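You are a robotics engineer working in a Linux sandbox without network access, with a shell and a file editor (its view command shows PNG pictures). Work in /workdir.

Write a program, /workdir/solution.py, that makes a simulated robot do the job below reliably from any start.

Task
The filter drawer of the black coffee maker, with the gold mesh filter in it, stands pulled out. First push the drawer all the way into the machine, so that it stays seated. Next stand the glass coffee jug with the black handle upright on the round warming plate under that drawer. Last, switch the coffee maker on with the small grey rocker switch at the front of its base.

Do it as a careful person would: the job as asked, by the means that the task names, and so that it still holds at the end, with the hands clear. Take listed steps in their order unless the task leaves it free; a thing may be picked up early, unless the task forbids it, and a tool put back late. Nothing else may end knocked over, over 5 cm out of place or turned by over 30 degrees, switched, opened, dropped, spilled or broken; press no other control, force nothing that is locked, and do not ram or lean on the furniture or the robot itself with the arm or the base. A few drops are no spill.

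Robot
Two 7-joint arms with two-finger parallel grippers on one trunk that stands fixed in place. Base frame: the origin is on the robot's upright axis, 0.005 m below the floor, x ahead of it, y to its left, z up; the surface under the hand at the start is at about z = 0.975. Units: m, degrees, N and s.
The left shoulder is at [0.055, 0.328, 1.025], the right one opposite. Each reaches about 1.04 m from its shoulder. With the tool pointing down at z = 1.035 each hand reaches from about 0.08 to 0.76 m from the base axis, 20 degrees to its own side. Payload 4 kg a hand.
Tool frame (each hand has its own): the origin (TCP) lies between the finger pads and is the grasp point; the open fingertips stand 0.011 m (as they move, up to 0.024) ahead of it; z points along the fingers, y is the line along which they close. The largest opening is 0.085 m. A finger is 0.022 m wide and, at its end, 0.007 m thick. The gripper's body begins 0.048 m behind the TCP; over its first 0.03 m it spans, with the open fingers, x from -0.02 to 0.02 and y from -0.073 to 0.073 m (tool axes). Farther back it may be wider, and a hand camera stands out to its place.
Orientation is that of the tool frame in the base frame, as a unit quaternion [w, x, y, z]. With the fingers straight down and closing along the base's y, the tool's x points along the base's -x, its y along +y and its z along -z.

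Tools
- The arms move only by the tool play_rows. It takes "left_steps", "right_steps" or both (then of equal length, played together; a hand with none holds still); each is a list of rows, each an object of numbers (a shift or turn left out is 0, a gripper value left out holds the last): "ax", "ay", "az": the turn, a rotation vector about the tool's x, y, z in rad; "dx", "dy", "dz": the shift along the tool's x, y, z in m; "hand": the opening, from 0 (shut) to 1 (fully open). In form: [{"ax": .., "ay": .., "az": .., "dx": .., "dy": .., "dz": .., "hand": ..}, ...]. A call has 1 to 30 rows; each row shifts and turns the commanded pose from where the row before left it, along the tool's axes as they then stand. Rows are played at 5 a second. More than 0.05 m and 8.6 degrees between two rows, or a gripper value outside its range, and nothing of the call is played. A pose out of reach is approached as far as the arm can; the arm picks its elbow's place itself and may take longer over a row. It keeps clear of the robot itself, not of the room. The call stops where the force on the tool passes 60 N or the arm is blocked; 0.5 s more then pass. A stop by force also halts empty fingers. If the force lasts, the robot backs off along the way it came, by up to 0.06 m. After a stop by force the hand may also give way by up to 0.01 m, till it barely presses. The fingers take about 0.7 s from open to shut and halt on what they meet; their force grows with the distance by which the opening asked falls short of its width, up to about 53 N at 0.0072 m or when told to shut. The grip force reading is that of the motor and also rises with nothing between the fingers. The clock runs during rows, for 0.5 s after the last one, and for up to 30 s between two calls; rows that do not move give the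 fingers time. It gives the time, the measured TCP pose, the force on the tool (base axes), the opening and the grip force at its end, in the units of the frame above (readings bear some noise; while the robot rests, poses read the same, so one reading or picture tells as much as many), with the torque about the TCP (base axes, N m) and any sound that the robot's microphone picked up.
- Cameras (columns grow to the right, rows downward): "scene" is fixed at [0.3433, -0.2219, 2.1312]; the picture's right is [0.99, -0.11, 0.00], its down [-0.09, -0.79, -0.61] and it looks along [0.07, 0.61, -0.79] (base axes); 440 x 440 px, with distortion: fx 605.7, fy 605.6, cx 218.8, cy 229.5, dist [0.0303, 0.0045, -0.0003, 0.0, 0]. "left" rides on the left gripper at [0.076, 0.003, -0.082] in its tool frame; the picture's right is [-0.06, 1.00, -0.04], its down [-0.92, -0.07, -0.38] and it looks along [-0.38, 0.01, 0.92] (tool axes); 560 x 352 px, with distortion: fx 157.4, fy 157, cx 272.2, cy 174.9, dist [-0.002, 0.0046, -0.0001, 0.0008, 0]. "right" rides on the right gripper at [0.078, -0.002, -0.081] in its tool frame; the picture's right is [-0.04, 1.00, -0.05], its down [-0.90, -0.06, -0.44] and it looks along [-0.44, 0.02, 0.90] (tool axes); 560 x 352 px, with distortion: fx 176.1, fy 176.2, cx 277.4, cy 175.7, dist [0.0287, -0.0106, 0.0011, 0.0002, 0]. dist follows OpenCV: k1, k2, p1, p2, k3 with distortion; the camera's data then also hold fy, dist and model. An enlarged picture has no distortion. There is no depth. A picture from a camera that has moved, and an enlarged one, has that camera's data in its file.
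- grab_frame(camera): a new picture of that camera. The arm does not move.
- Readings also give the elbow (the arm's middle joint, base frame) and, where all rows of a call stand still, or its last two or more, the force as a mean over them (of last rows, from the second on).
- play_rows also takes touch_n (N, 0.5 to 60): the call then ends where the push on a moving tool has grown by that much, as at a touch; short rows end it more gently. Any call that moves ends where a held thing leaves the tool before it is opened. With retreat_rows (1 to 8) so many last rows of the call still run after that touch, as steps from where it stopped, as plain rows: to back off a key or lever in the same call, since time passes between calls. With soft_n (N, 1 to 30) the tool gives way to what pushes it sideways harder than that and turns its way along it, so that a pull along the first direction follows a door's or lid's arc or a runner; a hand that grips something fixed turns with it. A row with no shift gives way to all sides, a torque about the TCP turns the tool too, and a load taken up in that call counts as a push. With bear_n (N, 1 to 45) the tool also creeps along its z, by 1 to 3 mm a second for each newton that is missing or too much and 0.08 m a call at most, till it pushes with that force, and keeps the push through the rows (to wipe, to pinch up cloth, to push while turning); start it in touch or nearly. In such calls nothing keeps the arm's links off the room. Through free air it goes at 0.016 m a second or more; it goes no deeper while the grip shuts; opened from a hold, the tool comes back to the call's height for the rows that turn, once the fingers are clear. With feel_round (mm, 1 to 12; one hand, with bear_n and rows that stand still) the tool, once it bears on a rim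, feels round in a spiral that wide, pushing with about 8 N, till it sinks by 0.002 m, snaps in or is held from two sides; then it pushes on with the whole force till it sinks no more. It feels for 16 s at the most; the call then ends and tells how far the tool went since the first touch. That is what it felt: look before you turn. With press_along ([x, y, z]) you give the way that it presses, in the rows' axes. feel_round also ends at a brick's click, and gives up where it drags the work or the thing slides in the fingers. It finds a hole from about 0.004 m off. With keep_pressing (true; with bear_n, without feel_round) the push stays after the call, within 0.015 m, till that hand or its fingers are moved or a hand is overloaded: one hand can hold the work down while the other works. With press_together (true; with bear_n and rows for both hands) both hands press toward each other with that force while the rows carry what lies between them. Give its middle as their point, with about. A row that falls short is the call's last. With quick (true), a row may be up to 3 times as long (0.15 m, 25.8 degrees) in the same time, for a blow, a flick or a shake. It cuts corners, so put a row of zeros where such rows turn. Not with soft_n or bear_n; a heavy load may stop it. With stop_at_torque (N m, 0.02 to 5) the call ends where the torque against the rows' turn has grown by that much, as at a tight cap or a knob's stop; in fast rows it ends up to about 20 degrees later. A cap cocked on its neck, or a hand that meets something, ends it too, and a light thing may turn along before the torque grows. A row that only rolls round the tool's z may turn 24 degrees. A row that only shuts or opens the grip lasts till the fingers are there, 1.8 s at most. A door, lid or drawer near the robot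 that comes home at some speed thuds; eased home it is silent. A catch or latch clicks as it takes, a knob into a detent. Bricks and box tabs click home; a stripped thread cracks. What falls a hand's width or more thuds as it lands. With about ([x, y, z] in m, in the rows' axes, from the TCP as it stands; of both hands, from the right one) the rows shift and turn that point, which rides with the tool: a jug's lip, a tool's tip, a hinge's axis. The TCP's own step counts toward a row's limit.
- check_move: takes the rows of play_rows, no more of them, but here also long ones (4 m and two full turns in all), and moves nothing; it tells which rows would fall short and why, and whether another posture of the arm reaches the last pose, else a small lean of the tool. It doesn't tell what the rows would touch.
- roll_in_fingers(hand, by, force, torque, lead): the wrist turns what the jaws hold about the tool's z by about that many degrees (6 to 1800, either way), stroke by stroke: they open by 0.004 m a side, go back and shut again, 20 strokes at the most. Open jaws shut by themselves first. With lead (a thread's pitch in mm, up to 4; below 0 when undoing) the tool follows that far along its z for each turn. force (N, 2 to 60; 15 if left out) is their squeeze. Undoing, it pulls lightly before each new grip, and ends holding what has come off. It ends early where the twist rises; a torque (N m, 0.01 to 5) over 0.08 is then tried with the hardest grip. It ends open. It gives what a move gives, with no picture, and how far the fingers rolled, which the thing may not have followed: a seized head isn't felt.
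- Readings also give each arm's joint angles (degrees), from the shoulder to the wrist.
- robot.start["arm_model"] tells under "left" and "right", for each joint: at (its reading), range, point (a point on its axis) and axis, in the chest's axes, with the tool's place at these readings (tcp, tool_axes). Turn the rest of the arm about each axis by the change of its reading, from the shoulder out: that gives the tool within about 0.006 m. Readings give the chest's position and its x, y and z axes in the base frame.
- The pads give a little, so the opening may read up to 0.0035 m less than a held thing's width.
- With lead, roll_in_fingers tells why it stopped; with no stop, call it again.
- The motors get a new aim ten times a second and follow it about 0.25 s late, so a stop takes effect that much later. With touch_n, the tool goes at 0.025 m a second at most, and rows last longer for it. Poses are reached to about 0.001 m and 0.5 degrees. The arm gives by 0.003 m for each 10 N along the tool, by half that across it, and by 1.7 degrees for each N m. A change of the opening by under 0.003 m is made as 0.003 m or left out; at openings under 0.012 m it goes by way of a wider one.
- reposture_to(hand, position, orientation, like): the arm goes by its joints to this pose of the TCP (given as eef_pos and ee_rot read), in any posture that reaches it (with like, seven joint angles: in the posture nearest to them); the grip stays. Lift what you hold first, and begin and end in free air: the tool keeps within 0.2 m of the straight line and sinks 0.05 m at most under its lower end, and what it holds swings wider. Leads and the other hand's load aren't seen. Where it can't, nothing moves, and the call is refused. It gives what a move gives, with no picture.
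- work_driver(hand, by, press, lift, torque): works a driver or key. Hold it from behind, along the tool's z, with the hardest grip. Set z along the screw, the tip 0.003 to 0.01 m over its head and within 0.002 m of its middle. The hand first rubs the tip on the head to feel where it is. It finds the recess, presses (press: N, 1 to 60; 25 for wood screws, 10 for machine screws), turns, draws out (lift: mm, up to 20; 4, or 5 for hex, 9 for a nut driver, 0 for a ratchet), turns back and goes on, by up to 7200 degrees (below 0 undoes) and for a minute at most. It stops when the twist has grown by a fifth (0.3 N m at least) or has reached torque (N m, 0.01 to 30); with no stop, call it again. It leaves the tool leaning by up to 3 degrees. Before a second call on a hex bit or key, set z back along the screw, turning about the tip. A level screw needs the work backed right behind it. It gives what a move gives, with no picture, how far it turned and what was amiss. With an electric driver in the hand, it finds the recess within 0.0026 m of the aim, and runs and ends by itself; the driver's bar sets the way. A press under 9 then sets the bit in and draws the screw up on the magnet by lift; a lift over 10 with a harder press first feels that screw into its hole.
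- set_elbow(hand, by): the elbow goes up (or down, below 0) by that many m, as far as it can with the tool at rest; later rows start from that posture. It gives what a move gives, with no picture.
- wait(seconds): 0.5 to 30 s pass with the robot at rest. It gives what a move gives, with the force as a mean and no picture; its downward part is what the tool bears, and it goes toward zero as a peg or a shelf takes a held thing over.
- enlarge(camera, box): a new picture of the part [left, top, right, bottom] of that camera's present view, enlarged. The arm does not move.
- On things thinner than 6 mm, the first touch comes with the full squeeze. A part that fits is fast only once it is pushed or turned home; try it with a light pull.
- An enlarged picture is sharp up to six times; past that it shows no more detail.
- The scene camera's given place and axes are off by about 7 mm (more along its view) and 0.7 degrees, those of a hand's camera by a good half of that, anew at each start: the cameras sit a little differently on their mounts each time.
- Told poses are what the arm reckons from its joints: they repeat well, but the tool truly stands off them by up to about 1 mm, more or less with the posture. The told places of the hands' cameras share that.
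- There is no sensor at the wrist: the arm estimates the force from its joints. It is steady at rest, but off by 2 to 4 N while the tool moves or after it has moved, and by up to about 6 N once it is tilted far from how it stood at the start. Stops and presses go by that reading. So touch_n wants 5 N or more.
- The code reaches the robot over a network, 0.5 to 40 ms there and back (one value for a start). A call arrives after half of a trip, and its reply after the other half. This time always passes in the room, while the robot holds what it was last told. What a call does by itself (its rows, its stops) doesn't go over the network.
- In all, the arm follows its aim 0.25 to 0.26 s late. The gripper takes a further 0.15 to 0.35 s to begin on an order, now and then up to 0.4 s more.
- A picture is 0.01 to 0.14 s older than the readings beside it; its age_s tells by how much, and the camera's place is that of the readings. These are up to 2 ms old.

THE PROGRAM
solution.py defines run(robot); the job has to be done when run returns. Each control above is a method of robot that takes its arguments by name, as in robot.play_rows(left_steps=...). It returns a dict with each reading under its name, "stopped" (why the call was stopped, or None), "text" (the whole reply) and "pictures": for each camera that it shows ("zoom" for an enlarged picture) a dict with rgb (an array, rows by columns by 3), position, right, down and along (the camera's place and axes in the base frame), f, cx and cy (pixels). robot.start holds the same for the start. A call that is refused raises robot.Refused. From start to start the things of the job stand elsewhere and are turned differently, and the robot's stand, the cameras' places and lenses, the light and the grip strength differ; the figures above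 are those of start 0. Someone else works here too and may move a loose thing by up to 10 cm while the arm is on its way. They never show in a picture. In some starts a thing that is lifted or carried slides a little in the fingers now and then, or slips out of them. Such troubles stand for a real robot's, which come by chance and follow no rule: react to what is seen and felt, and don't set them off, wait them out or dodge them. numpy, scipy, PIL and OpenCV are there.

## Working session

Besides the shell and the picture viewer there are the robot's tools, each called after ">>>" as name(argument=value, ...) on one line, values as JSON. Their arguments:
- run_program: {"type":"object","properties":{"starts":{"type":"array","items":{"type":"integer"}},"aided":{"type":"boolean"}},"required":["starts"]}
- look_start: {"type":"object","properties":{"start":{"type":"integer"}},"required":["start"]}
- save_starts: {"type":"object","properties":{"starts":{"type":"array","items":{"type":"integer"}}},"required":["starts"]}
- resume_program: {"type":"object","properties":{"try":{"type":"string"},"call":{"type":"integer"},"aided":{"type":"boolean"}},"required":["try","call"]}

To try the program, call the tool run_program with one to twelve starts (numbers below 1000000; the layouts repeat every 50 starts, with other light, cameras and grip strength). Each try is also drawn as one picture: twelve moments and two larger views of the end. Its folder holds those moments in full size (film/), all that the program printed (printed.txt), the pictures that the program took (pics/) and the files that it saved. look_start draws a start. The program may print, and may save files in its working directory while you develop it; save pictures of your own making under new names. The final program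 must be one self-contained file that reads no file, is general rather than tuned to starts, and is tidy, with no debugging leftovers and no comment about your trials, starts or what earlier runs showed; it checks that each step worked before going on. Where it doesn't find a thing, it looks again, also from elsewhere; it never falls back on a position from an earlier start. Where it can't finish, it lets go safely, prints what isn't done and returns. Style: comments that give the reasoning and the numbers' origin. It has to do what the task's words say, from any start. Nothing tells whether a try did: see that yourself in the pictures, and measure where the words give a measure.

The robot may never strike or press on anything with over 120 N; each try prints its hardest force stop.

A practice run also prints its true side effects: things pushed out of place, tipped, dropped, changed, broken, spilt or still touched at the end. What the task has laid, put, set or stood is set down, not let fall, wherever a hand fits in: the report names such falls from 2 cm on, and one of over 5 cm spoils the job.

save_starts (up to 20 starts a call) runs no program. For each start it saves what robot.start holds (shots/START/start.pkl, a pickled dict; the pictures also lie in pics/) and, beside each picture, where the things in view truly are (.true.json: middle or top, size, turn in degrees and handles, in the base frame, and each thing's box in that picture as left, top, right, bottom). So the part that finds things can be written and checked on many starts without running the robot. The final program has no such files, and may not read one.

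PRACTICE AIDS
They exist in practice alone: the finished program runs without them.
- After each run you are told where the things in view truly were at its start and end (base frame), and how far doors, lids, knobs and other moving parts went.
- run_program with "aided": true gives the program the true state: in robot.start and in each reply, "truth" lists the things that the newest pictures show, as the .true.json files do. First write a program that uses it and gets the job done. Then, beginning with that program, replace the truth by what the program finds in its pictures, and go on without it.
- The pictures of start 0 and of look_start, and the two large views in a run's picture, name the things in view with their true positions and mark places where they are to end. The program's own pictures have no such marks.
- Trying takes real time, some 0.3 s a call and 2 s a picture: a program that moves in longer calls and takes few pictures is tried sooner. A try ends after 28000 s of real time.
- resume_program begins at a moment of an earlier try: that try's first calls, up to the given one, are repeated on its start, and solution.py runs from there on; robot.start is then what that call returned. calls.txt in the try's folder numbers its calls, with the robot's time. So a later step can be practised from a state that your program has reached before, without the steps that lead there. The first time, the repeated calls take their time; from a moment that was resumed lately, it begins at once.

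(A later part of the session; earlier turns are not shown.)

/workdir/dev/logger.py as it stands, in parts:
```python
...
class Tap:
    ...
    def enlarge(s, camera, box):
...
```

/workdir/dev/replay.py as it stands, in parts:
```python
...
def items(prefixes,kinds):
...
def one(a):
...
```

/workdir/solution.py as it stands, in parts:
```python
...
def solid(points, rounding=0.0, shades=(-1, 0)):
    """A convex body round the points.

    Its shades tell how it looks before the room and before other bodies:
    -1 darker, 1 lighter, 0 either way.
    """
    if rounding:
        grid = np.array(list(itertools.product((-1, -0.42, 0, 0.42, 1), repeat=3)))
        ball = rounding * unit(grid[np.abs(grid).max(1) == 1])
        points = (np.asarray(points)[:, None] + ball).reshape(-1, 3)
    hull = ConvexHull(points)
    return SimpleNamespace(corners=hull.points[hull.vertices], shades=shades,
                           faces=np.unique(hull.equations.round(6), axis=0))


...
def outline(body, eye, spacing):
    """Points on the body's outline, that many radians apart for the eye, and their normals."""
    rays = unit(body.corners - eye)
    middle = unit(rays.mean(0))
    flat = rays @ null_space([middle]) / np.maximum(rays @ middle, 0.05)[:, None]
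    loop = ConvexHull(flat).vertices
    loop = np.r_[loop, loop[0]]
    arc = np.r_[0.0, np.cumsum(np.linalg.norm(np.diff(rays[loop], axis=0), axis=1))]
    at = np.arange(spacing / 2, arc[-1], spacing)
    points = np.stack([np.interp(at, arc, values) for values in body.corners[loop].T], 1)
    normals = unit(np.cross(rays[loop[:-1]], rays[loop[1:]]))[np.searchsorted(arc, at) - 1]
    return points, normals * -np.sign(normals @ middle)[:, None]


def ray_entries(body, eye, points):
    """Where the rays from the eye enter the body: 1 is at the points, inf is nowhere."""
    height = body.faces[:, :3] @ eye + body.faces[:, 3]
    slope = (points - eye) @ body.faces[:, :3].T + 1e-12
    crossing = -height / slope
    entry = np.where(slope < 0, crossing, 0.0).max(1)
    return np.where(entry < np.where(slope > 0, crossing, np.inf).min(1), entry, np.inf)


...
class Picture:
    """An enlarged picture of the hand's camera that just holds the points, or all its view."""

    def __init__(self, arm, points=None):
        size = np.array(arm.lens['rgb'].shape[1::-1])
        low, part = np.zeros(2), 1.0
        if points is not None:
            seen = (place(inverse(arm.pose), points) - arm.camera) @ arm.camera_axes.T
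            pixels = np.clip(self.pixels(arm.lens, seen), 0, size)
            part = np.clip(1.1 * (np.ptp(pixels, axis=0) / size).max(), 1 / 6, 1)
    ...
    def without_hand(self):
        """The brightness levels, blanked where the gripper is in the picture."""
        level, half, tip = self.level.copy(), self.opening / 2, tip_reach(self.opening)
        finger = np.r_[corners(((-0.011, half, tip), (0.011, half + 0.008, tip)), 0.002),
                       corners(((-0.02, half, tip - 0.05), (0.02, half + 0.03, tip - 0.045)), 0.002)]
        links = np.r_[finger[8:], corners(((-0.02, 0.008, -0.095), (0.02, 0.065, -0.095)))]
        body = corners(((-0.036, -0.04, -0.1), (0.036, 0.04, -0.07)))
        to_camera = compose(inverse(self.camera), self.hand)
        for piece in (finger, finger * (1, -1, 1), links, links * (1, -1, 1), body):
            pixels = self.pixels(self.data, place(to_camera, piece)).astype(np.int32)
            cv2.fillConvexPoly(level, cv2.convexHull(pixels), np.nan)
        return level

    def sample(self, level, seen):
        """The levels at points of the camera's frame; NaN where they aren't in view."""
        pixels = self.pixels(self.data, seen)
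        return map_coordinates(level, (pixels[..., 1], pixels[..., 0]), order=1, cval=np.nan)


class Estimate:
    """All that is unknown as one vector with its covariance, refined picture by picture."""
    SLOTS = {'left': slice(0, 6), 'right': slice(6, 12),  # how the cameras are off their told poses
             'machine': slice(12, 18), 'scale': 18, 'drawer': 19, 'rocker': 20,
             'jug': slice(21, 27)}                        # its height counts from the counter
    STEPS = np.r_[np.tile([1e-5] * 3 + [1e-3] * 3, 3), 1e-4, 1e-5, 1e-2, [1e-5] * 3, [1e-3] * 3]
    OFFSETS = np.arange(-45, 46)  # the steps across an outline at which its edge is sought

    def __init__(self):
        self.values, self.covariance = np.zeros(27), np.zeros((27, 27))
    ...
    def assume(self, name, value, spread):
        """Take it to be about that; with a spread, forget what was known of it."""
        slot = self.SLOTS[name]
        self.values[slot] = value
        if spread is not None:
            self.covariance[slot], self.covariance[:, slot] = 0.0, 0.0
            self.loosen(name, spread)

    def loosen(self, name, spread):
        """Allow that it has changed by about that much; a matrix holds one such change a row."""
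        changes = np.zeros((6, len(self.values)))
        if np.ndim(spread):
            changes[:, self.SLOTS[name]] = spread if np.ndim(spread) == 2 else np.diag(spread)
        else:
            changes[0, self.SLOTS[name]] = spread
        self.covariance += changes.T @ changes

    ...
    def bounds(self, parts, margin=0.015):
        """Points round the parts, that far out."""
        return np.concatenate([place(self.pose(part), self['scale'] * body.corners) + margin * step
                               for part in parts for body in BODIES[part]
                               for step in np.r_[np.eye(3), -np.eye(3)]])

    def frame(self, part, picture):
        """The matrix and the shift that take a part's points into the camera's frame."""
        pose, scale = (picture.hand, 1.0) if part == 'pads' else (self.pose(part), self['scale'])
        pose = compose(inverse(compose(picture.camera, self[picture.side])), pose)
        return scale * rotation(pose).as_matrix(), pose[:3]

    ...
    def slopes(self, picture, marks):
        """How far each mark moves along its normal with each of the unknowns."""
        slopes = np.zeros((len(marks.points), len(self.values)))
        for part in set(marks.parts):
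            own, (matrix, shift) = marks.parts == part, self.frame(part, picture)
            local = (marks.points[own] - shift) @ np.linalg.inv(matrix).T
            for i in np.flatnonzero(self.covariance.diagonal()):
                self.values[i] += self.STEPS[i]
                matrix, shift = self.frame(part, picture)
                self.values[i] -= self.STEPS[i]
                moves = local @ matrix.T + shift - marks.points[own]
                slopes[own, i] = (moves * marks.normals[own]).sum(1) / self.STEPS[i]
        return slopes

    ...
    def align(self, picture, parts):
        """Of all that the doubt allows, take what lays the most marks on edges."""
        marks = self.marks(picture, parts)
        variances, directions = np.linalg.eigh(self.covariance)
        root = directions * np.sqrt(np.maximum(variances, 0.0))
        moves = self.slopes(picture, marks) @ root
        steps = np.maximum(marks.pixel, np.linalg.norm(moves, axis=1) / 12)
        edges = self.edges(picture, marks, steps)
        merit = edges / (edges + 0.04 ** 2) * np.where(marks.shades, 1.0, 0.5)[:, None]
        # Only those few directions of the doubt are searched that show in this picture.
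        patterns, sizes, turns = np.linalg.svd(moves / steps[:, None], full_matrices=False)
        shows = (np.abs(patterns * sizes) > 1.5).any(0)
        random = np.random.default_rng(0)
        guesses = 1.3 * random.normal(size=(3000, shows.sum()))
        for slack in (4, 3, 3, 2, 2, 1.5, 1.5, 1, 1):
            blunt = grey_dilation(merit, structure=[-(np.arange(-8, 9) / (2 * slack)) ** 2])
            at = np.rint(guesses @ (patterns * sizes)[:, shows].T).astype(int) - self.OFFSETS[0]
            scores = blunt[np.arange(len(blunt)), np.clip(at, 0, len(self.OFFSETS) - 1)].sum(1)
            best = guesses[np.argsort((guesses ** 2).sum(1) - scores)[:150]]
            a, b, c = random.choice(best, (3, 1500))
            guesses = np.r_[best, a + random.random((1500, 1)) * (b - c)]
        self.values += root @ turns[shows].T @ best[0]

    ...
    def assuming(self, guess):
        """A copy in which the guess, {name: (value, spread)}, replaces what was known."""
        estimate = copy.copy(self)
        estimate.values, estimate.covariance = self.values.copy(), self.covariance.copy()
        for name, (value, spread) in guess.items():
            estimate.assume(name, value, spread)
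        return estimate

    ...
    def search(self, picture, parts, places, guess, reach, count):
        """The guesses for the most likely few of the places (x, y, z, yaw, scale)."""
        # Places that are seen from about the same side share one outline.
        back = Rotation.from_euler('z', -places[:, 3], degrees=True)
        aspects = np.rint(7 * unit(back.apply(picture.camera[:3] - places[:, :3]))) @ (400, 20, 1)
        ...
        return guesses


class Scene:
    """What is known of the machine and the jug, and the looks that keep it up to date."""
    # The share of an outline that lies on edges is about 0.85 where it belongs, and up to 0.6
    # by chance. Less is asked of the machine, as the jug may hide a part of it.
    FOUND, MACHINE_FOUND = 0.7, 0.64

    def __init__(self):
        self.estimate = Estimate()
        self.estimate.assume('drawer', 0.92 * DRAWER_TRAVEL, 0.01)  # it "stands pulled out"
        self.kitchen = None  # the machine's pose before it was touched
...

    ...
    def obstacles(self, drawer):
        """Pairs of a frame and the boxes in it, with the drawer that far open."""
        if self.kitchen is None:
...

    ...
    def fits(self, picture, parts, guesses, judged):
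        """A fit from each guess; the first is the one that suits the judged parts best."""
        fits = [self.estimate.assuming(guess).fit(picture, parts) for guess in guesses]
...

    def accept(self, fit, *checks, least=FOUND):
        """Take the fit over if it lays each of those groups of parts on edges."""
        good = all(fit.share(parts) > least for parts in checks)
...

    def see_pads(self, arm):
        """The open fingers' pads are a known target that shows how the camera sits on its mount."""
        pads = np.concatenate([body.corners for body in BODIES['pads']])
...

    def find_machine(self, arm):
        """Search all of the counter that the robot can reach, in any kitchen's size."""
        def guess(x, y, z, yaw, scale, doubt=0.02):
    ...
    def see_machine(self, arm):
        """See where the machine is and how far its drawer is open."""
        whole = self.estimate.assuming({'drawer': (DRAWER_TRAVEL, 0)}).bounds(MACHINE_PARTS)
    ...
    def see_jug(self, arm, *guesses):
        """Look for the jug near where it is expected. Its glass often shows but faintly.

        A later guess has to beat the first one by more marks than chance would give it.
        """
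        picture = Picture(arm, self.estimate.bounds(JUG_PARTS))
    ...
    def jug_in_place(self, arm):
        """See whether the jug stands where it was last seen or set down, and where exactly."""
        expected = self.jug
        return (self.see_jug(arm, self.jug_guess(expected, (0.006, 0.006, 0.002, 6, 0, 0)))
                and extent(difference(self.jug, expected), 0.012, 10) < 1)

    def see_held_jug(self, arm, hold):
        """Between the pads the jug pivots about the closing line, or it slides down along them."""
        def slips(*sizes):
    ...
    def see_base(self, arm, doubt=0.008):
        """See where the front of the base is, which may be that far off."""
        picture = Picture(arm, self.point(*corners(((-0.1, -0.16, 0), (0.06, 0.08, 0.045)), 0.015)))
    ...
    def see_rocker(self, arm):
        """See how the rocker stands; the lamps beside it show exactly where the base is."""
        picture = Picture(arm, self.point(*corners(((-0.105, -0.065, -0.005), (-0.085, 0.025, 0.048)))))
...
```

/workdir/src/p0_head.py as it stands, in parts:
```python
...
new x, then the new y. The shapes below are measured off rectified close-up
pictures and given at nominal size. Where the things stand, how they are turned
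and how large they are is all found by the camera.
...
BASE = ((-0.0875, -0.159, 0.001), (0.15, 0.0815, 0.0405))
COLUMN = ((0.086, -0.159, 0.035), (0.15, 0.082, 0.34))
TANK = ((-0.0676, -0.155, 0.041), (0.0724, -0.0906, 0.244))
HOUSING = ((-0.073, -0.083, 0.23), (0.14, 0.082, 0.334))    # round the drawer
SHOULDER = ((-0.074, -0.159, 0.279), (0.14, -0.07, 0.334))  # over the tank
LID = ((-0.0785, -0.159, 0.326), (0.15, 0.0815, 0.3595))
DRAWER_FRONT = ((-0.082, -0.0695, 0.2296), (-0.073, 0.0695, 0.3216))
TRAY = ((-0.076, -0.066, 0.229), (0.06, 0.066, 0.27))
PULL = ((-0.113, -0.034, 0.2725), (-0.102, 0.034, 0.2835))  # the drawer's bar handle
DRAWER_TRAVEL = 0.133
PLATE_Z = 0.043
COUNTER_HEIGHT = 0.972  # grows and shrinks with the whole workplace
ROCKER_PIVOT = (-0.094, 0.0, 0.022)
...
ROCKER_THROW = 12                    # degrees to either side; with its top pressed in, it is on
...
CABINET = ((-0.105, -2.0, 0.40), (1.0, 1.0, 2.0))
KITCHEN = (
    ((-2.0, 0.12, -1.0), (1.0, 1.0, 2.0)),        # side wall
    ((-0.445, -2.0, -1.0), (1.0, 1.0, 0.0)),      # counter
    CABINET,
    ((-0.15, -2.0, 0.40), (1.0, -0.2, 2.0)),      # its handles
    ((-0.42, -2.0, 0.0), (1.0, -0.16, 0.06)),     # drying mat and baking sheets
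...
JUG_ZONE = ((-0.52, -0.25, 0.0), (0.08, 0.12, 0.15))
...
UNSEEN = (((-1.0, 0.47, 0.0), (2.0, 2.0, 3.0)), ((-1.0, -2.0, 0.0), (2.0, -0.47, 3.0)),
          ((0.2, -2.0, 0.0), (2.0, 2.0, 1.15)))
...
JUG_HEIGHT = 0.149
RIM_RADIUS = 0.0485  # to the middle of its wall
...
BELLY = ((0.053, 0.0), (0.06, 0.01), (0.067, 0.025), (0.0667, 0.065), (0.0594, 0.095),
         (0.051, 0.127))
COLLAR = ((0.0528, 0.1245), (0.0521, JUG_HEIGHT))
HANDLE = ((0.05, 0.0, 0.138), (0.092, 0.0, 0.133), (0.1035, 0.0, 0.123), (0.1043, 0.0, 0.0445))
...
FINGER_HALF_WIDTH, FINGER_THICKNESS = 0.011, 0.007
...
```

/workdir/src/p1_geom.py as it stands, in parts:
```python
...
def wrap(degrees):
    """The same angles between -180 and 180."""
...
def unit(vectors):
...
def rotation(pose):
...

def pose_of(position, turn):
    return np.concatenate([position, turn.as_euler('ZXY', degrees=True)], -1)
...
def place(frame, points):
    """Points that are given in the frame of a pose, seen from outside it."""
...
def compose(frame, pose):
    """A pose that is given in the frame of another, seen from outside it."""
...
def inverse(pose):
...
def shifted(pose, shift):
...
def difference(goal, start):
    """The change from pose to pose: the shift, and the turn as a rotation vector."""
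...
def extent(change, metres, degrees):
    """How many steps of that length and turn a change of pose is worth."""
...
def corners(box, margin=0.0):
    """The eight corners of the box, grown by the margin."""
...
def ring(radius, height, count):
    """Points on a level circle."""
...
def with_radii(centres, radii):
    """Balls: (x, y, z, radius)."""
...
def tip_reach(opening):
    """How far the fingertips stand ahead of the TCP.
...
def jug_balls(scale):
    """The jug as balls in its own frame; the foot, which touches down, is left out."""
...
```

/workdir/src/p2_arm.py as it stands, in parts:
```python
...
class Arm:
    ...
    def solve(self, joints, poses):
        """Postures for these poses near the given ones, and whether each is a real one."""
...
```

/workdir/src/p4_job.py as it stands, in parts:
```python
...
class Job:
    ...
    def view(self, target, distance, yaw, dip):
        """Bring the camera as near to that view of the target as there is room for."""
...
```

```bash
cd /workdir; cat > src/p3_sight.py <<'E'


# ======== Seeing


def solid(points, rounding=0.0, shades=(-1, 0)):
    """A convex body round the points.

    Its shades tell how it looks before the room and before other bodies:
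    -1 darker, 1 lighter, 0 either way.
    """
    if rounding:
        # The faces of this grid give directions about 22.5 degrees apart.
        grid = np.array(list(itertools.product((-1, -0.42, 0, 0.42, 1), repeat=3)))
        ball = rounding * unit(grid[np.abs(grid).max(1) == 1])
        points = (np.asarray(points)[:, None] + ball).reshape(-1, 3)
    hull = ConvexHull(points)
    return SimpleNamespace(corners=hull.points[hull.vertices], shades=shades,
                           faces=np.unique(hull.equations.round(6), axis=0))


def block(box, rounding=0.0, shades=(-1, 0)):
    """A box with rounded edges."""
    return solid(corners(box, -rounding), rounding, shades)


def lathed(*profile):
    """Points on the profile as it is turned about z."""
    return np.concatenate([ring(radius, height, 48) for radius, height in profile])


def outline(body, eye, spacing):
    """Points on the body's outline, that many radians apart for the eye, and their normals."""
    rays = unit(body.corners - eye)
    middle = unit(rays.mean(0))
    flat = rays @ null_space([middle]) / np.maximum(rays @ middle, 0.05)[:, None]
    loop = ConvexHull(flat).vertices
    loop = np.r_[loop, loop[0]]
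    arc = np.r_[0.0, np.cumsum(np.linalg.norm(np.diff(rays[loop], axis=0), axis=1))]
    at = np.arange(spacing / 2, arc[-1], spacing)
    points = np.stack([np.interp(at, arc, values) for values in body.corners[loop].T], 1)
    normals = unit(np.cross(rays[loop[:-1]], rays[loop[1:]]))[np.searchsorted(arc, at) - 1]
    return points, normals * -np.sign(normals @ middle)[:, None]


def ray_entries(body, eye, points):
    """Where the rays from the eye enter the body: 1 is at the points, inf is nowhere."""
    height = body.faces[:, :3] @ eye + body.faces[:, 3]
    slope = (points - eye) @ body.faces[:, :3].T + 1e-12
    crossing = -height / slope
    entry = np.where(slope < 0, crossing, 0.0).max(1)
    return np.where(entry < np.where(slope > 0, crossing, np.inf).min(1), entry, np.inf)


# The bodies of each part that moves as one. The rocker's are given from its pivot.
BODIES = {
    'machine': [
        block(BASE, 0.011), block(COLUMN, 0.011), block(TANK, 0.007), block(LID, 0.0135),
        block(HOUSING), block(SHOULDER),
        solid(lathed((0.0614, 0.0412), (0.0614, 0.0414)), shades=(-1, -1)),  # warming plate
        *(solid(lathed((0.003, 0), (0.003, 0.0002))[:, ::-1] + (-0.0904, y, 0.0214), shades=(-1, 1))
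          for y in (-0.0386, -0.0534))],                                     # lamps
    'drawer': [block(DRAWER_FRONT, 0.004), block(PULL, 0.0054), block(TRAY)],
    'rocker': [
        block(((-0.0054, -0.0117, -0.0112), (0.0042, 0.0117, 0.0105)), 0.0026, (0, 0)),
        block(((-0.0056, -0.0109, -0.0098), (-0.0054, 0.0109, 0.0108)), shades=(0, 1))],  # face
    'jug': [
        solid(lathed(*BELLY), shades=(0, 0)), solid(lathed(*COLLAR)),
        solid(lathed((RIM_RADIUS, JUG_HEIGHT), (RIM_RADIUS, JUG_HEIGHT + 0.0005)), shades=(0, 0))],
    'handle': [solid(HANDLE[i:i + 2], 0.0067) for i in range(3)],
    # The open fingers' pads in the tool frame: their black rubber, and the light metal by it.
    'pads': [solid(corners(box) * (1, side, 1), shades=(shade, shade)) for side in (-1, 1)
             for box, shade in ((((-0.0101, 0.0423, -0.026), (0.01, 0.0447, 0.0097)), -1),
                                (((0.01, 0.0447, -0.026), (0.0101, 0.05, 0.0097)), 1))],
}
MACHINE_PARTS, JUG_PARTS = ('machine', 'drawer', 'rocker'), ('jug', 'handle')


class Picture:
    """An enlarged picture of the hand's camera that just holds the points, or all its view."""

    def __init__(self, arm, points=None):
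        size = np.array(arm.lens['rgb'].shape[1::-1])
        low, part = np.zeros(2), 1.0
        if points is not None:
            seen = (place(inverse(arm.pose), points) - arm.camera) @ arm.camera_axes.T
            pixels = np.clip(self.pixels(arm.lens, seen), 0, size)
            # Past six times, enlarging shows no more.
            part = np.clip(1.1 * (np.ptp(pixels, axis=0) / size).max(), 1 / 6, 1)
            low = np.clip((pixels.min(0) + pixels.max(0) - part * size) / 2, 0, size - part * size)
        box = np.r_[low, low + part * size].astype(int).tolist()
        self.data = arm.robot.enlarge(camera=arm.side, box=box)['pictures']['zoom']
        self.side, self.hand, self.opening = arm.side, arm.pose, arm.opening
        axes = Rotation.from_matrix([self.data[name] for name in ('right', 'down', 'along')])
        self.camera = pose_of(self.data['position'], axes.inv())
        grey = cv2.GaussianBlur(self.data['rgb'].mean(2, dtype=np.float32), (0, 0), 0.8)
        # Ratios of brightness don't depend on the light; the offset keeps down the grain.
        self.level = np.log(grey + max(0.15 * np.percentile(grey, 90), 1.0))

    @staticmethod
    def pixels(lens, seen):
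        """Where points of the camera's frame show; those behind it land far outside."""
        depth = np.maximum(seen[..., 2:], 0.005)
        return lens['f'] * seen[..., :2] / depth + (lens['cx'], lens['cy'])

    def without_hand(self):
        """The brightness levels, blanked where the gripper is in the picture."""
        level, half, tip = self.level.copy(), self.opening / 2, tip_reach(self.opening)
        end = ((-FINGER_HALF_WIDTH, half, tip), (FINGER_HALF_WIDTH, half + 0.008, tip))
        knuckle = ((-0.02, half, tip - 0.05), (0.02, half + 0.03, tip - 0.045))
        finger = np.r_[corners(end, 0.002), corners(knuckle, 0.002)]
        links = np.r_[finger[8:], corners(((-0.02, 0.008, -0.095), (0.02, 0.065, -0.095)))]
        body = corners(((-0.036, -0.04, -0.1), (0.036, 0.04, -0.07)))
        to_camera = compose(inverse(self.camera), self.hand)
        for piece in (finger, finger * (1, -1, 1), links, links * (1, -1, 1), body):
            pixels = self.pixels(self.data, place(to_camera, piece)).astype(np.int32)
            cv2.fillConvexPoly(level, cv2.convexHull(pixels), np.nan)
        return level

    def sample(self, level, seen):
        """The levels at points of the camera's frame; NaN where they aren't in view."""
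        pixels = self.pixels(self.data, seen)
        return map_coordinates(level, (pixels[..., 1], pixels[..., 0]), order=1, cval=np.nan)


class Estimate:
    """All that is unknown as one vector with its covariance, refined picture by picture."""
    SLOTS = {'left': slice(0, 6), 'right': slice(6, 12),  # how a camera is off its told pose
             'machine': slice(12, 18), 'scale': 18, 'drawer': 19, 'rocker': 20,
             'jug': slice(21, 27)}                        # heights count from the counter
    # The small changes by which slopes are taken.
    STEPS = np.r_[np.tile([1e-5] * 3 + [1e-3] * 3, 3), 1e-4, 1e-5, 1e-2, [1e-5] * 3, [1e-3] * 3]
    OFFSETS = np.arange(-45, 46)  # the steps across an outline at which its edge is sought
    SHAPE_ERROR = 0.0004          # how far the simple solids lie off the things' true shapes

    def __init__(self):
        self.values, self.covariance = np.zeros(27), np.zeros((27, 27))
        self.fitted = None  # the marks of the last fit
        for side in ('left', 'right'):  # the mounts' tolerances, from the robot's data
            self.assume(side, 0.0, (0.003, 0.003, 0.006, 0.3, 0.3, 0.3))

    def __getitem__(self, name):
        return self.values[self.SLOTS[name]].copy()

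    def assume(self, name, value, spread):
        """Take it to be about that; with a spread, forget what was known of it."""
        slot = self.SLOTS[name]
        self.values[slot] = value
        if spread is not None:
            self.covariance[slot], self.covariance[:, slot] = 0.0, 0.0
            self.loosen(name, spread)

    def assuming(self, guess):
        """A copy in which the guess, {name: (value, spread)}, replaces what was known."""
        estimate = copy.copy(self)
        estimate.values, estimate.covariance = self.values.copy(), self.covariance.copy()
        for name, (value, spread) in guess.items():
            estimate.assume(name, value, spread)
        return estimate

    def loosen(self, name, spread):
        """Allow that it has changed by about that much; a matrix holds one such change a row."""
        changes = np.zeros((6, len(self.values)))
        if np.ndim(spread):
            changes[:, self.SLOTS[name]] = spread if np.ndim(spread) == 2 else np.diag(spread)
        else:
            changes[0, self.SLOTS[name]] = spread
        self.covariance += changes.T @ changes

    def pose(self, part):
        """The part's pose in the base frame."""
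        scale = self['scale']
        machine = shifted(self['machine'], (0, 0, COUNTER_HEIGHT * scale))
        if part in JUG_PARTS:
            return shifted(self['jug'], (0, 0, machine[2]))
        if part == 'drawer':
            return np.r_[place(machine, (-scale * self['drawer'], 0, 0)), machine[3:]]
        if part == 'rocker':
            pivot = place(machine, scale * np.array(ROCKER_PIVOT))
            return np.r_[pivot, machine[3], 0, self['rocker']]
        return machine

    def bounds(self, parts, margin=0.015):
        """Points round the parts, that far out."""
        return np.concatenate([place(self.pose(part), self['scale'] * body.corners) + margin * step
                               for part in parts for body in BODIES[part]
                               for step in np.r_[np.eye(3), -np.eye(3)]])

    def frame(self, part, picture):
        """The matrix and the shift that take a part's points into the camera's frame."""
        pose, scale = (picture.hand, 1.0) if part == 'pads' else (self.pose(part), self['scale'])
        pose = compose(inverse(compose(picture.camera, self[picture.side])), pose)
        return scale * rotation(pose).as_matrix(), pose[:3]

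    def marks(self, picture, parts, spacing=6.0, beyond_view=False):
        """The parts' visible outlines as marks so many pixels apart, in the camera's frame."""
        frames = {part: self.frame(part, picture) for part in parts}
        found = []
        for part, (matrix, shift) in frames.items():
            eye = np.linalg.solve(matrix, -shift)
            for body in BODIES[part]:
                points, normals = outline(body, eye, spacing / picture.data['f'])
                found.append((points @ matrix.T + shift, unit(normals @ matrix.T),
                              np.tile(body.shades, (len(points), 1)), np.full(len(points), part)))
        columns = [np.concatenate(column) for column in zip(*found)]
        level = picture.level if 'pads' in parts else picture.without_hand()
        in_view = np.isfinite(picture.sample(level, columns[0])) | beyond_view
        points, normals, shades, names = (column[in_view] for column in columns)
        # A ray that passes just outside a mark meets what hides it, or else its background.
        entries = np.full(len(points), np.inf)
        for part, (matrix, shift) in frames.items():
            back = np.linalg.inv(matrix)
            beside = (points + self.SHAPE_ERROR * normals - shift) @ back.T
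            for body in BODIES[part]:
                entries = np.minimum(entries, ray_entries(body, back @ -shift, beside))
            if part == 'machine':  # from above, the wall cabinet hides the back of the lid
                entries[ray_entries(block(CABINET), back @ -shift, beside) < 1] = 0.0
        shades, shown = np.where(np.isinf(entries), *shades.T), entries > 1
        return SimpleNamespace(points=points[shown], normals=normals[shown], shades=shades[shown],
                               parts=names[shown], level=level,
                               pixel=np.linalg.norm(points[shown], axis=1) / picture.data['f'])

    def slopes(self, picture, marks):
        """How far each mark moves along its normal with each of the unknowns."""
        slopes = np.zeros((len(marks.points), len(self.values)))
        for part in np.unique(marks.parts):
            own, (matrix, shift) = marks.parts == part, self.frame(part, picture)
            local = (marks.points[own] - shift) @ np.linalg.inv(matrix).T
            for i in np.flatnonzero(self.covariance.diagonal()):
                self.values[i] += self.STEPS[i]
                matrix, shift = self.frame(part, picture)
                self.values[i] -= self.STEPS[i]
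                moves = local @ matrix.T + shift - marks.points[own]
                slopes[own, i] = (moves * marks.normals[own]).sum(1) / self.STEPS[i]
        return slopes

    def edges(self, picture, marks, steps):
        """For each mark, at steps of that length across it: the squared rise of the brightness.

        A rise that goes against the mark's shade counts as none.
        """
        across = (marks.normals * steps[:, None])[:, None] * self.OFFSETS[:, None]
        levels = picture.sample(marks.level, marks.points[:, None] + across)
        rise = np.nan_to_num(np.gradient(levels, axis=1))
        rise = uniform_filter1d(rise, 3, axis=0)  # an edge goes on to the next mark, grain doesn't
        return np.where(marks.shades[:, None] * rise > 0, 0.0, rise ** 2)

    def align(self, picture, parts):
        """Of all that the doubt allows, take what lays the most marks on edges."""
        marks = self.marks(picture, parts)
        variances, directions = np.linalg.eigh(self.covariance)
        root = directions * np.sqrt(np.maximum(variances, 0.0))
        moves = self.slopes(picture, marks) @ root
        # With twelve steps to a mark's standard deviation, the offsets span nearly four of them.
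        steps = np.maximum(marks.pixel, np.linalg.norm(moves, axis=1) / 12)
        edges = self.edges(picture, marks, steps)
        # All rises well over the grain's 4 % a step count alike, so that one bright edge can't
        # outvote many faint ones. A mark with no shade meets an edge twice as often by chance.
        merit = edges / (edges + 0.04 ** 2) * np.where(marks.shades, 1.0, 0.5)[:, None]
        # Only those few directions of the doubt are searched that show in this picture.
        patterns, sizes, turns = np.linalg.svd(moves / steps[:, None], full_matrices=False)
        shows = (np.abs(patterns * sizes) > 1.5).any(0)
        # Differential evolution, on edges that are blunted less and less.
        random = np.random.default_rng(0)
        guesses = 1.3 * random.normal(size=(3000, shows.sum()))
        for slack in (4, 3, 3, 2, 2, 1.5, 1.5, 1, 1):
            blunt = grey_dilation(merit, structure=[-(np.arange(-8, 9) / (2 * slack)) ** 2])
            at = np.rint(guesses @ (patterns * sizes)[:, shows].T).astype(int) - self.OFFSETS[0]
            scores = blunt[np.arange(len(blunt)), np.clip(at, 0, len(self.OFFSETS) - 1)].sum(1)
            best = guesses[np.argsort((guesses ** 2).sum(1) - scores)[:150]]
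            parents, ahead, behind = best[random.integers(len(best), size=(3, 1500))]
            guesses = np.r_[best, parents + random.random((1500, 1)) * (ahead - behind)]
        self.values += root @ turns[shows].T @ best[0]

    def fit(self, picture, parts):
        """Draw the parts' outlines onto the picture's edges, as an iterated Kalman update."""
        prior = self.values.copy()
        self.align(picture, parts)
        for breadth in (1.5, 1.0):
            marks, start = self.marks(picture, parts), self.values.copy()
            slopes = self.slopes(picture, marks) / marks.pixel[:, None]
            edges = self.edges(picture, marks, marks.pixel)
            misfit = self.SHAPE_ERROR / marks.pixel
            window = breadth * (1.5 + misfit)  # in pixels: an edge is blurred over about 1.5
            for _ in range(10):
                # Each mark is drawn to the middle of the edges in a window round it. It is
                # trusted less where they are as faint as grain, or far off.
                at = slopes @ (self.values - start)
                away = (self.OFFSETS - at[:, None]) / window[:, None]
                pull = edges * np.exp(-0.5 * away ** 2) + 1e-12
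                strength = pull.sum(1)
                goal = pull @ self.OFFSETS / strength
                scatter = pull @ self.OFFSETS ** 2 / strength - goal ** 2
                trust = strength ** 2 / (strength ** 2 + (0.001 * window) ** 2)
                trust /= 1 + ((goal - at) / (0.6 * window)) ** 4
                # Neighbouring marks err alike, so only every tenth counts as a reading.
                weighted = slopes.T * 0.1 * trust / (scatter + 0.3 + misfit ** 2)
                covariance = np.linalg.solve(
                    np.eye(len(prior)) + self.covariance @ weighted @ slopes, self.covariance)
                self.values = prior + covariance @ weighted @ (goal - slopes @ (prior - start))
        nearest = np.where(np.abs(away) < 0.7, edges, 0.0).max(1)
        marks.met = nearest / (nearest + 0.03 ** 2)  # near 1 on an edge that stands out of grain
        self.covariance, self.fitted = covariance, marks
        return self

    def share(self, parts):
        """What share of the parts' marks met edges in the last fit; a few marks prove little."""
        met = self.fitted.met[np.isin(self.fitted.parts, parts)]
        return met.sum() / (len(met) + 2)

    def evidence(self, parts):
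        """How many more of the parts' marks met an edge than the 45 % that do by chance."""
        return (self.fitted.met[np.isin(self.fitted.parts, parts)] - 0.45).sum()

    def contrast(self, picture, parts, places, reach):
        """A quick score for the parts at each place, from a few marks.

        It is how much more the brightness changes across their outline than along it,
        between probes that reach so far to either side.
        """
        marks = self.marks(picture, parts, 0.025 * picture.data['f'], beyond_view=True)
        matrix, shift = self.frame(parts[0], picture)
        steps = reach * np.array([marks.normals, unit(np.cross(marks.normals, marks.points))])
        probes = (marks.points + np.array([steps, -steps]) - shift) @ np.linalg.inv(matrix).T
        turns = Rotation.from_euler('z', -places[:, 3:4], degrees=True).as_matrix()
        points = probes.reshape(-1, 3) @ (turns * places[:, 4, None, None]) + places[:, None, :3]
        seen = place(inverse(compose(picture.camera, self[picture.side])), points)
        change = np.subtract(*np.split(picture.sample(marks.level, seen), 2, axis=1))
        across, along = np.split(np.tanh(np.abs(change) / (40 * reach)), 2, axis=1)
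        return np.nansum(across - along, 1) / (len(marks.points) + 5)

    def search(self, picture, parts, places, guess, reach, count):
        """The guesses for the most likely few of the places (x, y, z, yaw, scale)."""
        # Places that are seen from the same side, to a seventh of a radian, share one outline.
        back = Rotation.from_euler('z', -places[:, 3:4], degrees=True)
        aspects = np.rint(7 * unit(back.apply(picture.camera[:3] - places[:, :3]))) @ (400, 20, 1)
        scores = np.zeros(len(places))
        for aspect in np.unique(aspects):
            alike = np.flatnonzero(aspects == aspect)
            typical = self.assuming(guess(*places[alike[len(alike) // 2]]))
            scores[alike] = typical.contrast(picture, parts, places[alike], reach)
        places, guesses = places[np.argsort(-scores)], []
        while len(guesses) < count and len(places):
            guesses.append(guess(*places[0]))
            # Places nearer to it than this would end in the same fit.
            places = places[(np.abs(places - places[0]) > (0.03, 0.03, 0.02, 10, 1)).any(1)]
        return guesses


class Scene:
    """What is known of the machine and the jug, and the looks that keep it up to date.

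    Each look tells whether it has made its thing out.
    """
    # The share of an outline that lies on edges is about 0.85 where it belongs, and up to 0.6
    # by chance. Less is asked of the machine, as the jug may hide a part of it.
    FOUND, MACHINE_FOUND = 0.7, 0.64

    def __init__(self):
        self.estimate = Estimate()
        self.estimate.assume('drawer', 0.92 * DRAWER_TRAVEL, 0.01)  # it "stands pulled out"
        self.kitchen = None  # the machine's pose before it was touched
        self.jug_known = False

    machine = property(lambda self: self.estimate.pose('machine'))
    jug = property(lambda self: self.estimate.pose('jug'))
    yaw = property(lambda self: self.machine[3])
    inward = property(lambda self: rotation(self.machine).apply((1, 0, 0)))
    scale = property(lambda self: self.estimate['scale'])
    drawer = property(lambda self: self.estimate['drawer'])
    rocker = property(lambda self: self.estimate['rocker'])
    parts = property(lambda self: MACHINE_PARTS + (JUG_PARTS if self.jug_known else ()))

    def point(self, *local):
        """From the machine's frame, at nominal size, to the base frame."""
        return place(self.machine, self.scale * np.array(local, float))

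    def local(self, point):
        """From the base frame to the machine's, at nominal size."""
        return place(inverse(self.machine), point) / self.scale

    def obstacles(self, drawer):
        """Pairs of a frame and the boxes in it, with the drawer that far open."""
        if self.kitchen is None:
            return [(np.zeros(6), np.array(UNSEEN))]
        out = np.array(((drawer, 0, 0), (0, 0, 0)))
        machine = [BASE, COLUMN, TANK, HOUSING, SHOULDER, LID, DRAWER_FRONT - out, PULL - out]
        kitchen = KITCHEN if self.jug_known else (*KITCHEN, JUG_ZONE)
        return [(self.machine, self.scale * np.array(machine)),
                (self.kitchen, self.scale * np.array(kitchen))]

    def jug_obstacle(self):
        """The jug as balls in the base frame."""
        if not self.jug_known:
            return np.zeros((0, 4))
        balls = jug_balls(self.scale)
        return with_radii(place(self.jug, balls[:, :3]), balls[:, 3])

    def fits(self, picture, parts, guesses, judged):
        """A fit from each guess; the first is the one that suits the judged parts best."""
        fits = [self.estimate.assuming(guess).fit(picture, parts) for guess in guesses]
        return sorted(fits, key=lambda fit: -fit.evidence(judged))

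    def accept(self, fit, *checks, least=FOUND):
        """Take the fit over if it lays each of those groups of parts on edges."""
        good = all(fit.share(parts) > least for parts in checks)
        if good:
            self.estimate = fit
        return good

    def see_pads(self, arm):
        """The open fingers' pads are a known target that shows how the camera sits on its mount."""
        pads = np.concatenate([body.corners for body in BODIES['pads']])
        self.estimate.fit(Picture(arm, place(arm.pose, 1.3 * pads)), ['pads'])

    def find_machine(self, arm):
        """Search all of the counter that the robot can reach, in any kitchen's size."""
        def guess(x, y, z, yaw, scale, doubt=0.02):
            # The height follows from the scale, but for the robot's stand of about 1 cm.
            return {'machine': ((x, y, 0, yaw, 0, 0), (doubt, doubt, 0.007, 250 * doubt, 0, 0)),
                    'scale': (scale, doubt), 'drawer': (self.drawer, 0.01)}

        # Half a step of this grid moves the outline by about the probes' reach of 9 mm.
        grid = itertools.product(np.arange(0.55, 1.1, 0.025), np.arange(-0.7, 0.7, 0.016),
                                 range(-50, 51, 10), np.arange(0.85, 1.08, 0.02))
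        places = np.array([(x, y, COUNTER_HEIGHT * scale, yaw, scale) for x, y, yaw, scale in grid])
        picture = Picture(arm)
        guesses = self.estimate.search(picture, MACHINE_PARTS, places, guess, 0.009, 20)
        fits = self.fits(picture, MACHINE_PARTS, guesses, MACHINE_PARTS)
        # The whole view tells the direction; distance and yaw take an enlarged one.
        picture = Picture(arm, fits[0].bounds(MACHINE_PARTS, 0.04))
        fits = self.fits(picture, MACHINE_PARTS, guesses, MACHINE_PARTS)
        for doubt in (0.02, 0.012, 0.007):
            guesses = [guess(*fit['machine'][:4] + (0, 0, 0, turn * doubt), fit['scale'], doubt)
                       for fit in fits[:3] for turn in (-400, 0, 400)]
            fits = self.fits(picture, MACHINE_PARTS, guesses, MACHINE_PARTS)
        return (self.accept(fits[0], MACHINE_PARTS, least=self.MACHINE_FOUND)
                and self.see_machine(arm))

    def machine_guesses(self, doubt=0.008):
        """Guesses for a machine that a push may have shifted so far.

        There are three yaws, as the tank's edges are easily taken for the column's.
        """
        self.estimate.loosen('machine', (doubt, doubt, 0.0005, 1.5, 0, 0))
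        return [{'machine': (self.estimate['machine'] + (0, 0, 0, turn, 0, 0), None)}
                for turn in (-3, 0, 3)]

    def see_machine(self, arm):
        """See where the machine is and how far its drawer is open."""
        whole = self.estimate.assuming({'drawer': (DRAWER_TRAVEL, 0)}).bounds(MACHINE_PARTS)
        guesses = [{**guess, 'drawer': (opening, 0.008)} for guess in self.machine_guesses()
                   for opening in np.linspace(0, DRAWER_TRAVEL, 9)]
        fit = self.fits(Picture(arm, whole), self.parts, guesses, MACHINE_PARTS)[0]
        if not self.accept(fit, ['machine'], ['drawer'], least=self.MACHINE_FOUND):
            return False
        # Closer pictures of its foot and of its head give the last millimetres.
        self.estimate.loosen('drawer', 0.002)
        head = np.r_[self.estimate.bounds(['drawer']), self.point(*corners(LID)[:4])]
        for points in (self.point(*corners(BASE, 0.015)), head):
            self.estimate.fit(Picture(arm, points), self.parts)
        if self.kitchen is None:
            self.kitchen = self.machine
        return True

    def see_base(self, arm, doubt=0.008):
        """See where the front of the base is, which may be that far off."""
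        front = ((-0.1, -0.16, 0), (0.06, 0.08, 0.045))  # with the plate and the rocker
        picture = Picture(arm, self.point(*corners(front, 0.015)))
        fits = self.fits(picture, self.parts, self.machine_guesses(doubt), MACHINE_PARTS)
        return self.accept(fits[0], MACHINE_PARTS, least=self.MACHINE_FOUND)

    def see_rocker(self, arm):
        """See how the rocker stands; the lamps beside it show exactly where the base is."""
        panel = ((-0.105, -0.065, -0.005), (-0.085, 0.025, 0.048))
        picture = Picture(arm, self.point(*corners(panel)))
        angles = (-ROCKER_THROW, 0, ROCKER_THROW)
        for _ in range(2):  # the second fit is free of the pull toward the first guess
            guesses = [{'rocker': (angle, ROCKER_THROW / 2)} for angle in angles]
            fit = max(self.fits(picture, self.parts, guesses, ['rocker']),
                      key=lambda fit: fit.share(['rocker']))
            angles = [fit['rocker']]
        return self.accept(fit, ['rocker'])

    def find_jug(self, arm):
        """Search the counter and the plate for the jug's body, then all round it for the handle."""
        def guess(x, y, z, heading=0, turn=0):
            return {'jug': ((x, y, z, heading, 0, 0), (0.006, 0.006, 0.001, turn, 0, 0))}

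        # From beyond the counter's edge to the base, and from the drying mat to the wall.
        grid = itertools.product(np.arange(-0.5, -0.13, 0.004), np.arange(-0.2, 0.09, 0.004), [0])
        places = np.array([(*spot, 0, self.scale) for spot in self.point(*grid)])
        picture = Picture(arm)
        guesses = self.estimate.search(
            picture, ['jug'], places, lambda x, y, *_: guess(x, y, 0), 0.003, 8)
        guesses.append(guess(*self.machine[:2], self.scale * PLATE_Z))
        body = self.fits(picture, (*MACHINE_PARTS, 'jug'), guesses, ['jug'])[0]
        handles = place(body.pose('jug'), ring(0.11, 0.13, 12))
        picture = Picture(arm, np.r_[body.bounds(['jug']), handles])
        guesses = [guess(*body['jug'][:3], heading, 7) for heading in range(0, 360, 18)]
        fit = self.fits(picture, MACHINE_PARTS + JUG_PARTS, guesses, JUG_PARTS)[0]
        self.jug_known = self.accept(fit, ['jug'], ['handle'])
        return self.jug_known

    def jug_guess(self, pose, spread):
        return {'jug': (shifted(pose, (0, 0, -self.machine[2])), spread)}

    def expect_jug(self, pose):
        """Note where the hand has brought the jug."""
        self.estimate = self.estimate.assuming(self.jug_guess(pose, None))

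    def see_jug(self, arm, *guesses):
        """Look for the jug near where it is expected. Its glass often shows but faintly.

        A later guess has to beat the first one by more marks than chance would give it.
        """
        picture = Picture(arm, self.estimate.bounds(JUG_PARTS))
        fits = [self.estimate.assuming(guess).fit(picture, self.parts) for guess in guesses]
        best = max(fits, key=lambda fit: fit.evidence(JUG_PARTS) + 6.5 * (fit is fits[0]))
        return best.share(['jug']) > 0.5 and self.accept(best, JUG_PARTS)

    def jug_in_place(self, arm):
        """See whether the jug stands where it was last seen or set down, and where exactly.

        A fit that ends about twice its spread away may be a wrong one, and doesn't count.
        """
        expected = self.jug
        return (self.see_jug(arm, self.jug_guess(expected, (0.006, 0.006, 0.002, 6, 0, 0)))
                and extent(difference(self.jug, expected), 0.012, 10) < 1)

    def see_held_jug(self, arm, hold):
        """Between the pads the jug pivots about the closing line, or it slides down along them."""
        def slips(*sizes):  # along and about the tool's axes
            return wrap([compose(compose(arm.pose, slip), inverse(hold)) - jug
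                         for slip in np.diag(sizes)])

        jug = compose(arm.pose, inverse(hold))
        self.expect_jug(jug)
        return self.see_jug(
            arm, self.jug_guess(jug, slips(0.003, 0.001, 0.003, 3, 3, 5)),
            self.jug_guess(shifted(jug, (0, 0, -0.01)), slips(0.009, 0.001, 0.009, 2, 2, 2)))
E
awk 'length>100{print FILENAME": "FNR}' src/p3*.py; cd dev; sed -i 's/COUNTER_HEIGHT = 0.972/COUNTER_HEIGHT = 0.972/' ../src/p0_head.py; OMP_NUM_THREADS=1 timeout 560 python replay.py SMBRFJH 040
```

```text
S 8 ok 8 share [0.73 0.76 0.83] err50/90/100 [4.3 4.9 4.9] [0.8 0.9 1. ] [0.8 1.1 1.5]
   
M 32 ok 32 share [0.72 0.77 0.85] err50/90/100 [3.5 5.2 6.2] [0.5 0.9 2.1] [0.8 2.1 4. ]
    040/28#3:0.84,5,1,1 040/32#6:0.84,6,0,2 040/34#6:0.81,6,0,0 040/34#13:0.72,6,-0,-0
B 100 ok 99 share [0.67 0.83 0.89] err50/90/100 [2.2 3.9 5.5] [0.3 0.9 2. ]
    040/15#9!:0.58,1,0 040/32#9:0.88,6,1
R 58 ok 49 share [0.72 0.77 0.83] err50/90/100 [0.8 2.2 3.1]
    040/15#43!:0.60,4 040/2#41!:0.53,12 040/2#52!:0.67,3 040/2#56!:0.62,4 040/28#43!:0.70,3 040/34#56!:0.63,4 040/36#35!:0.57,5 040/38#35!:0.62,-1 040/39#43!:0.68,5
F 12 ok 10 share [0.77 0.8  0.87] err50/90/100 [1.4 2.2 2.5] [0.4 0.9 1.8]
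    040/2#20!:0.61,11,26 040/39#16!:0.57,22,-63
J 52 ok 48 share [0.85 0.86 0.9 ] err50/90/100 [1.  2.5 4.1] [0.3 0.7 3.2] [0.7 2.6 4. ]
    040/2#18!:0.00,70,-1,0 040/2#19!:0.00,86,-1,0 040/34#22!:0.00,53,-0,3 040/34#23!:0.00,53,-0,3
H 48 ok 48 share [0.86 0.88 0.91] err50/90/100 [0.9 2.2 2.9] [0.3 0.7 0.8] [1.1 2.3 3.6] [0.4 0.9 1.2]
   
```

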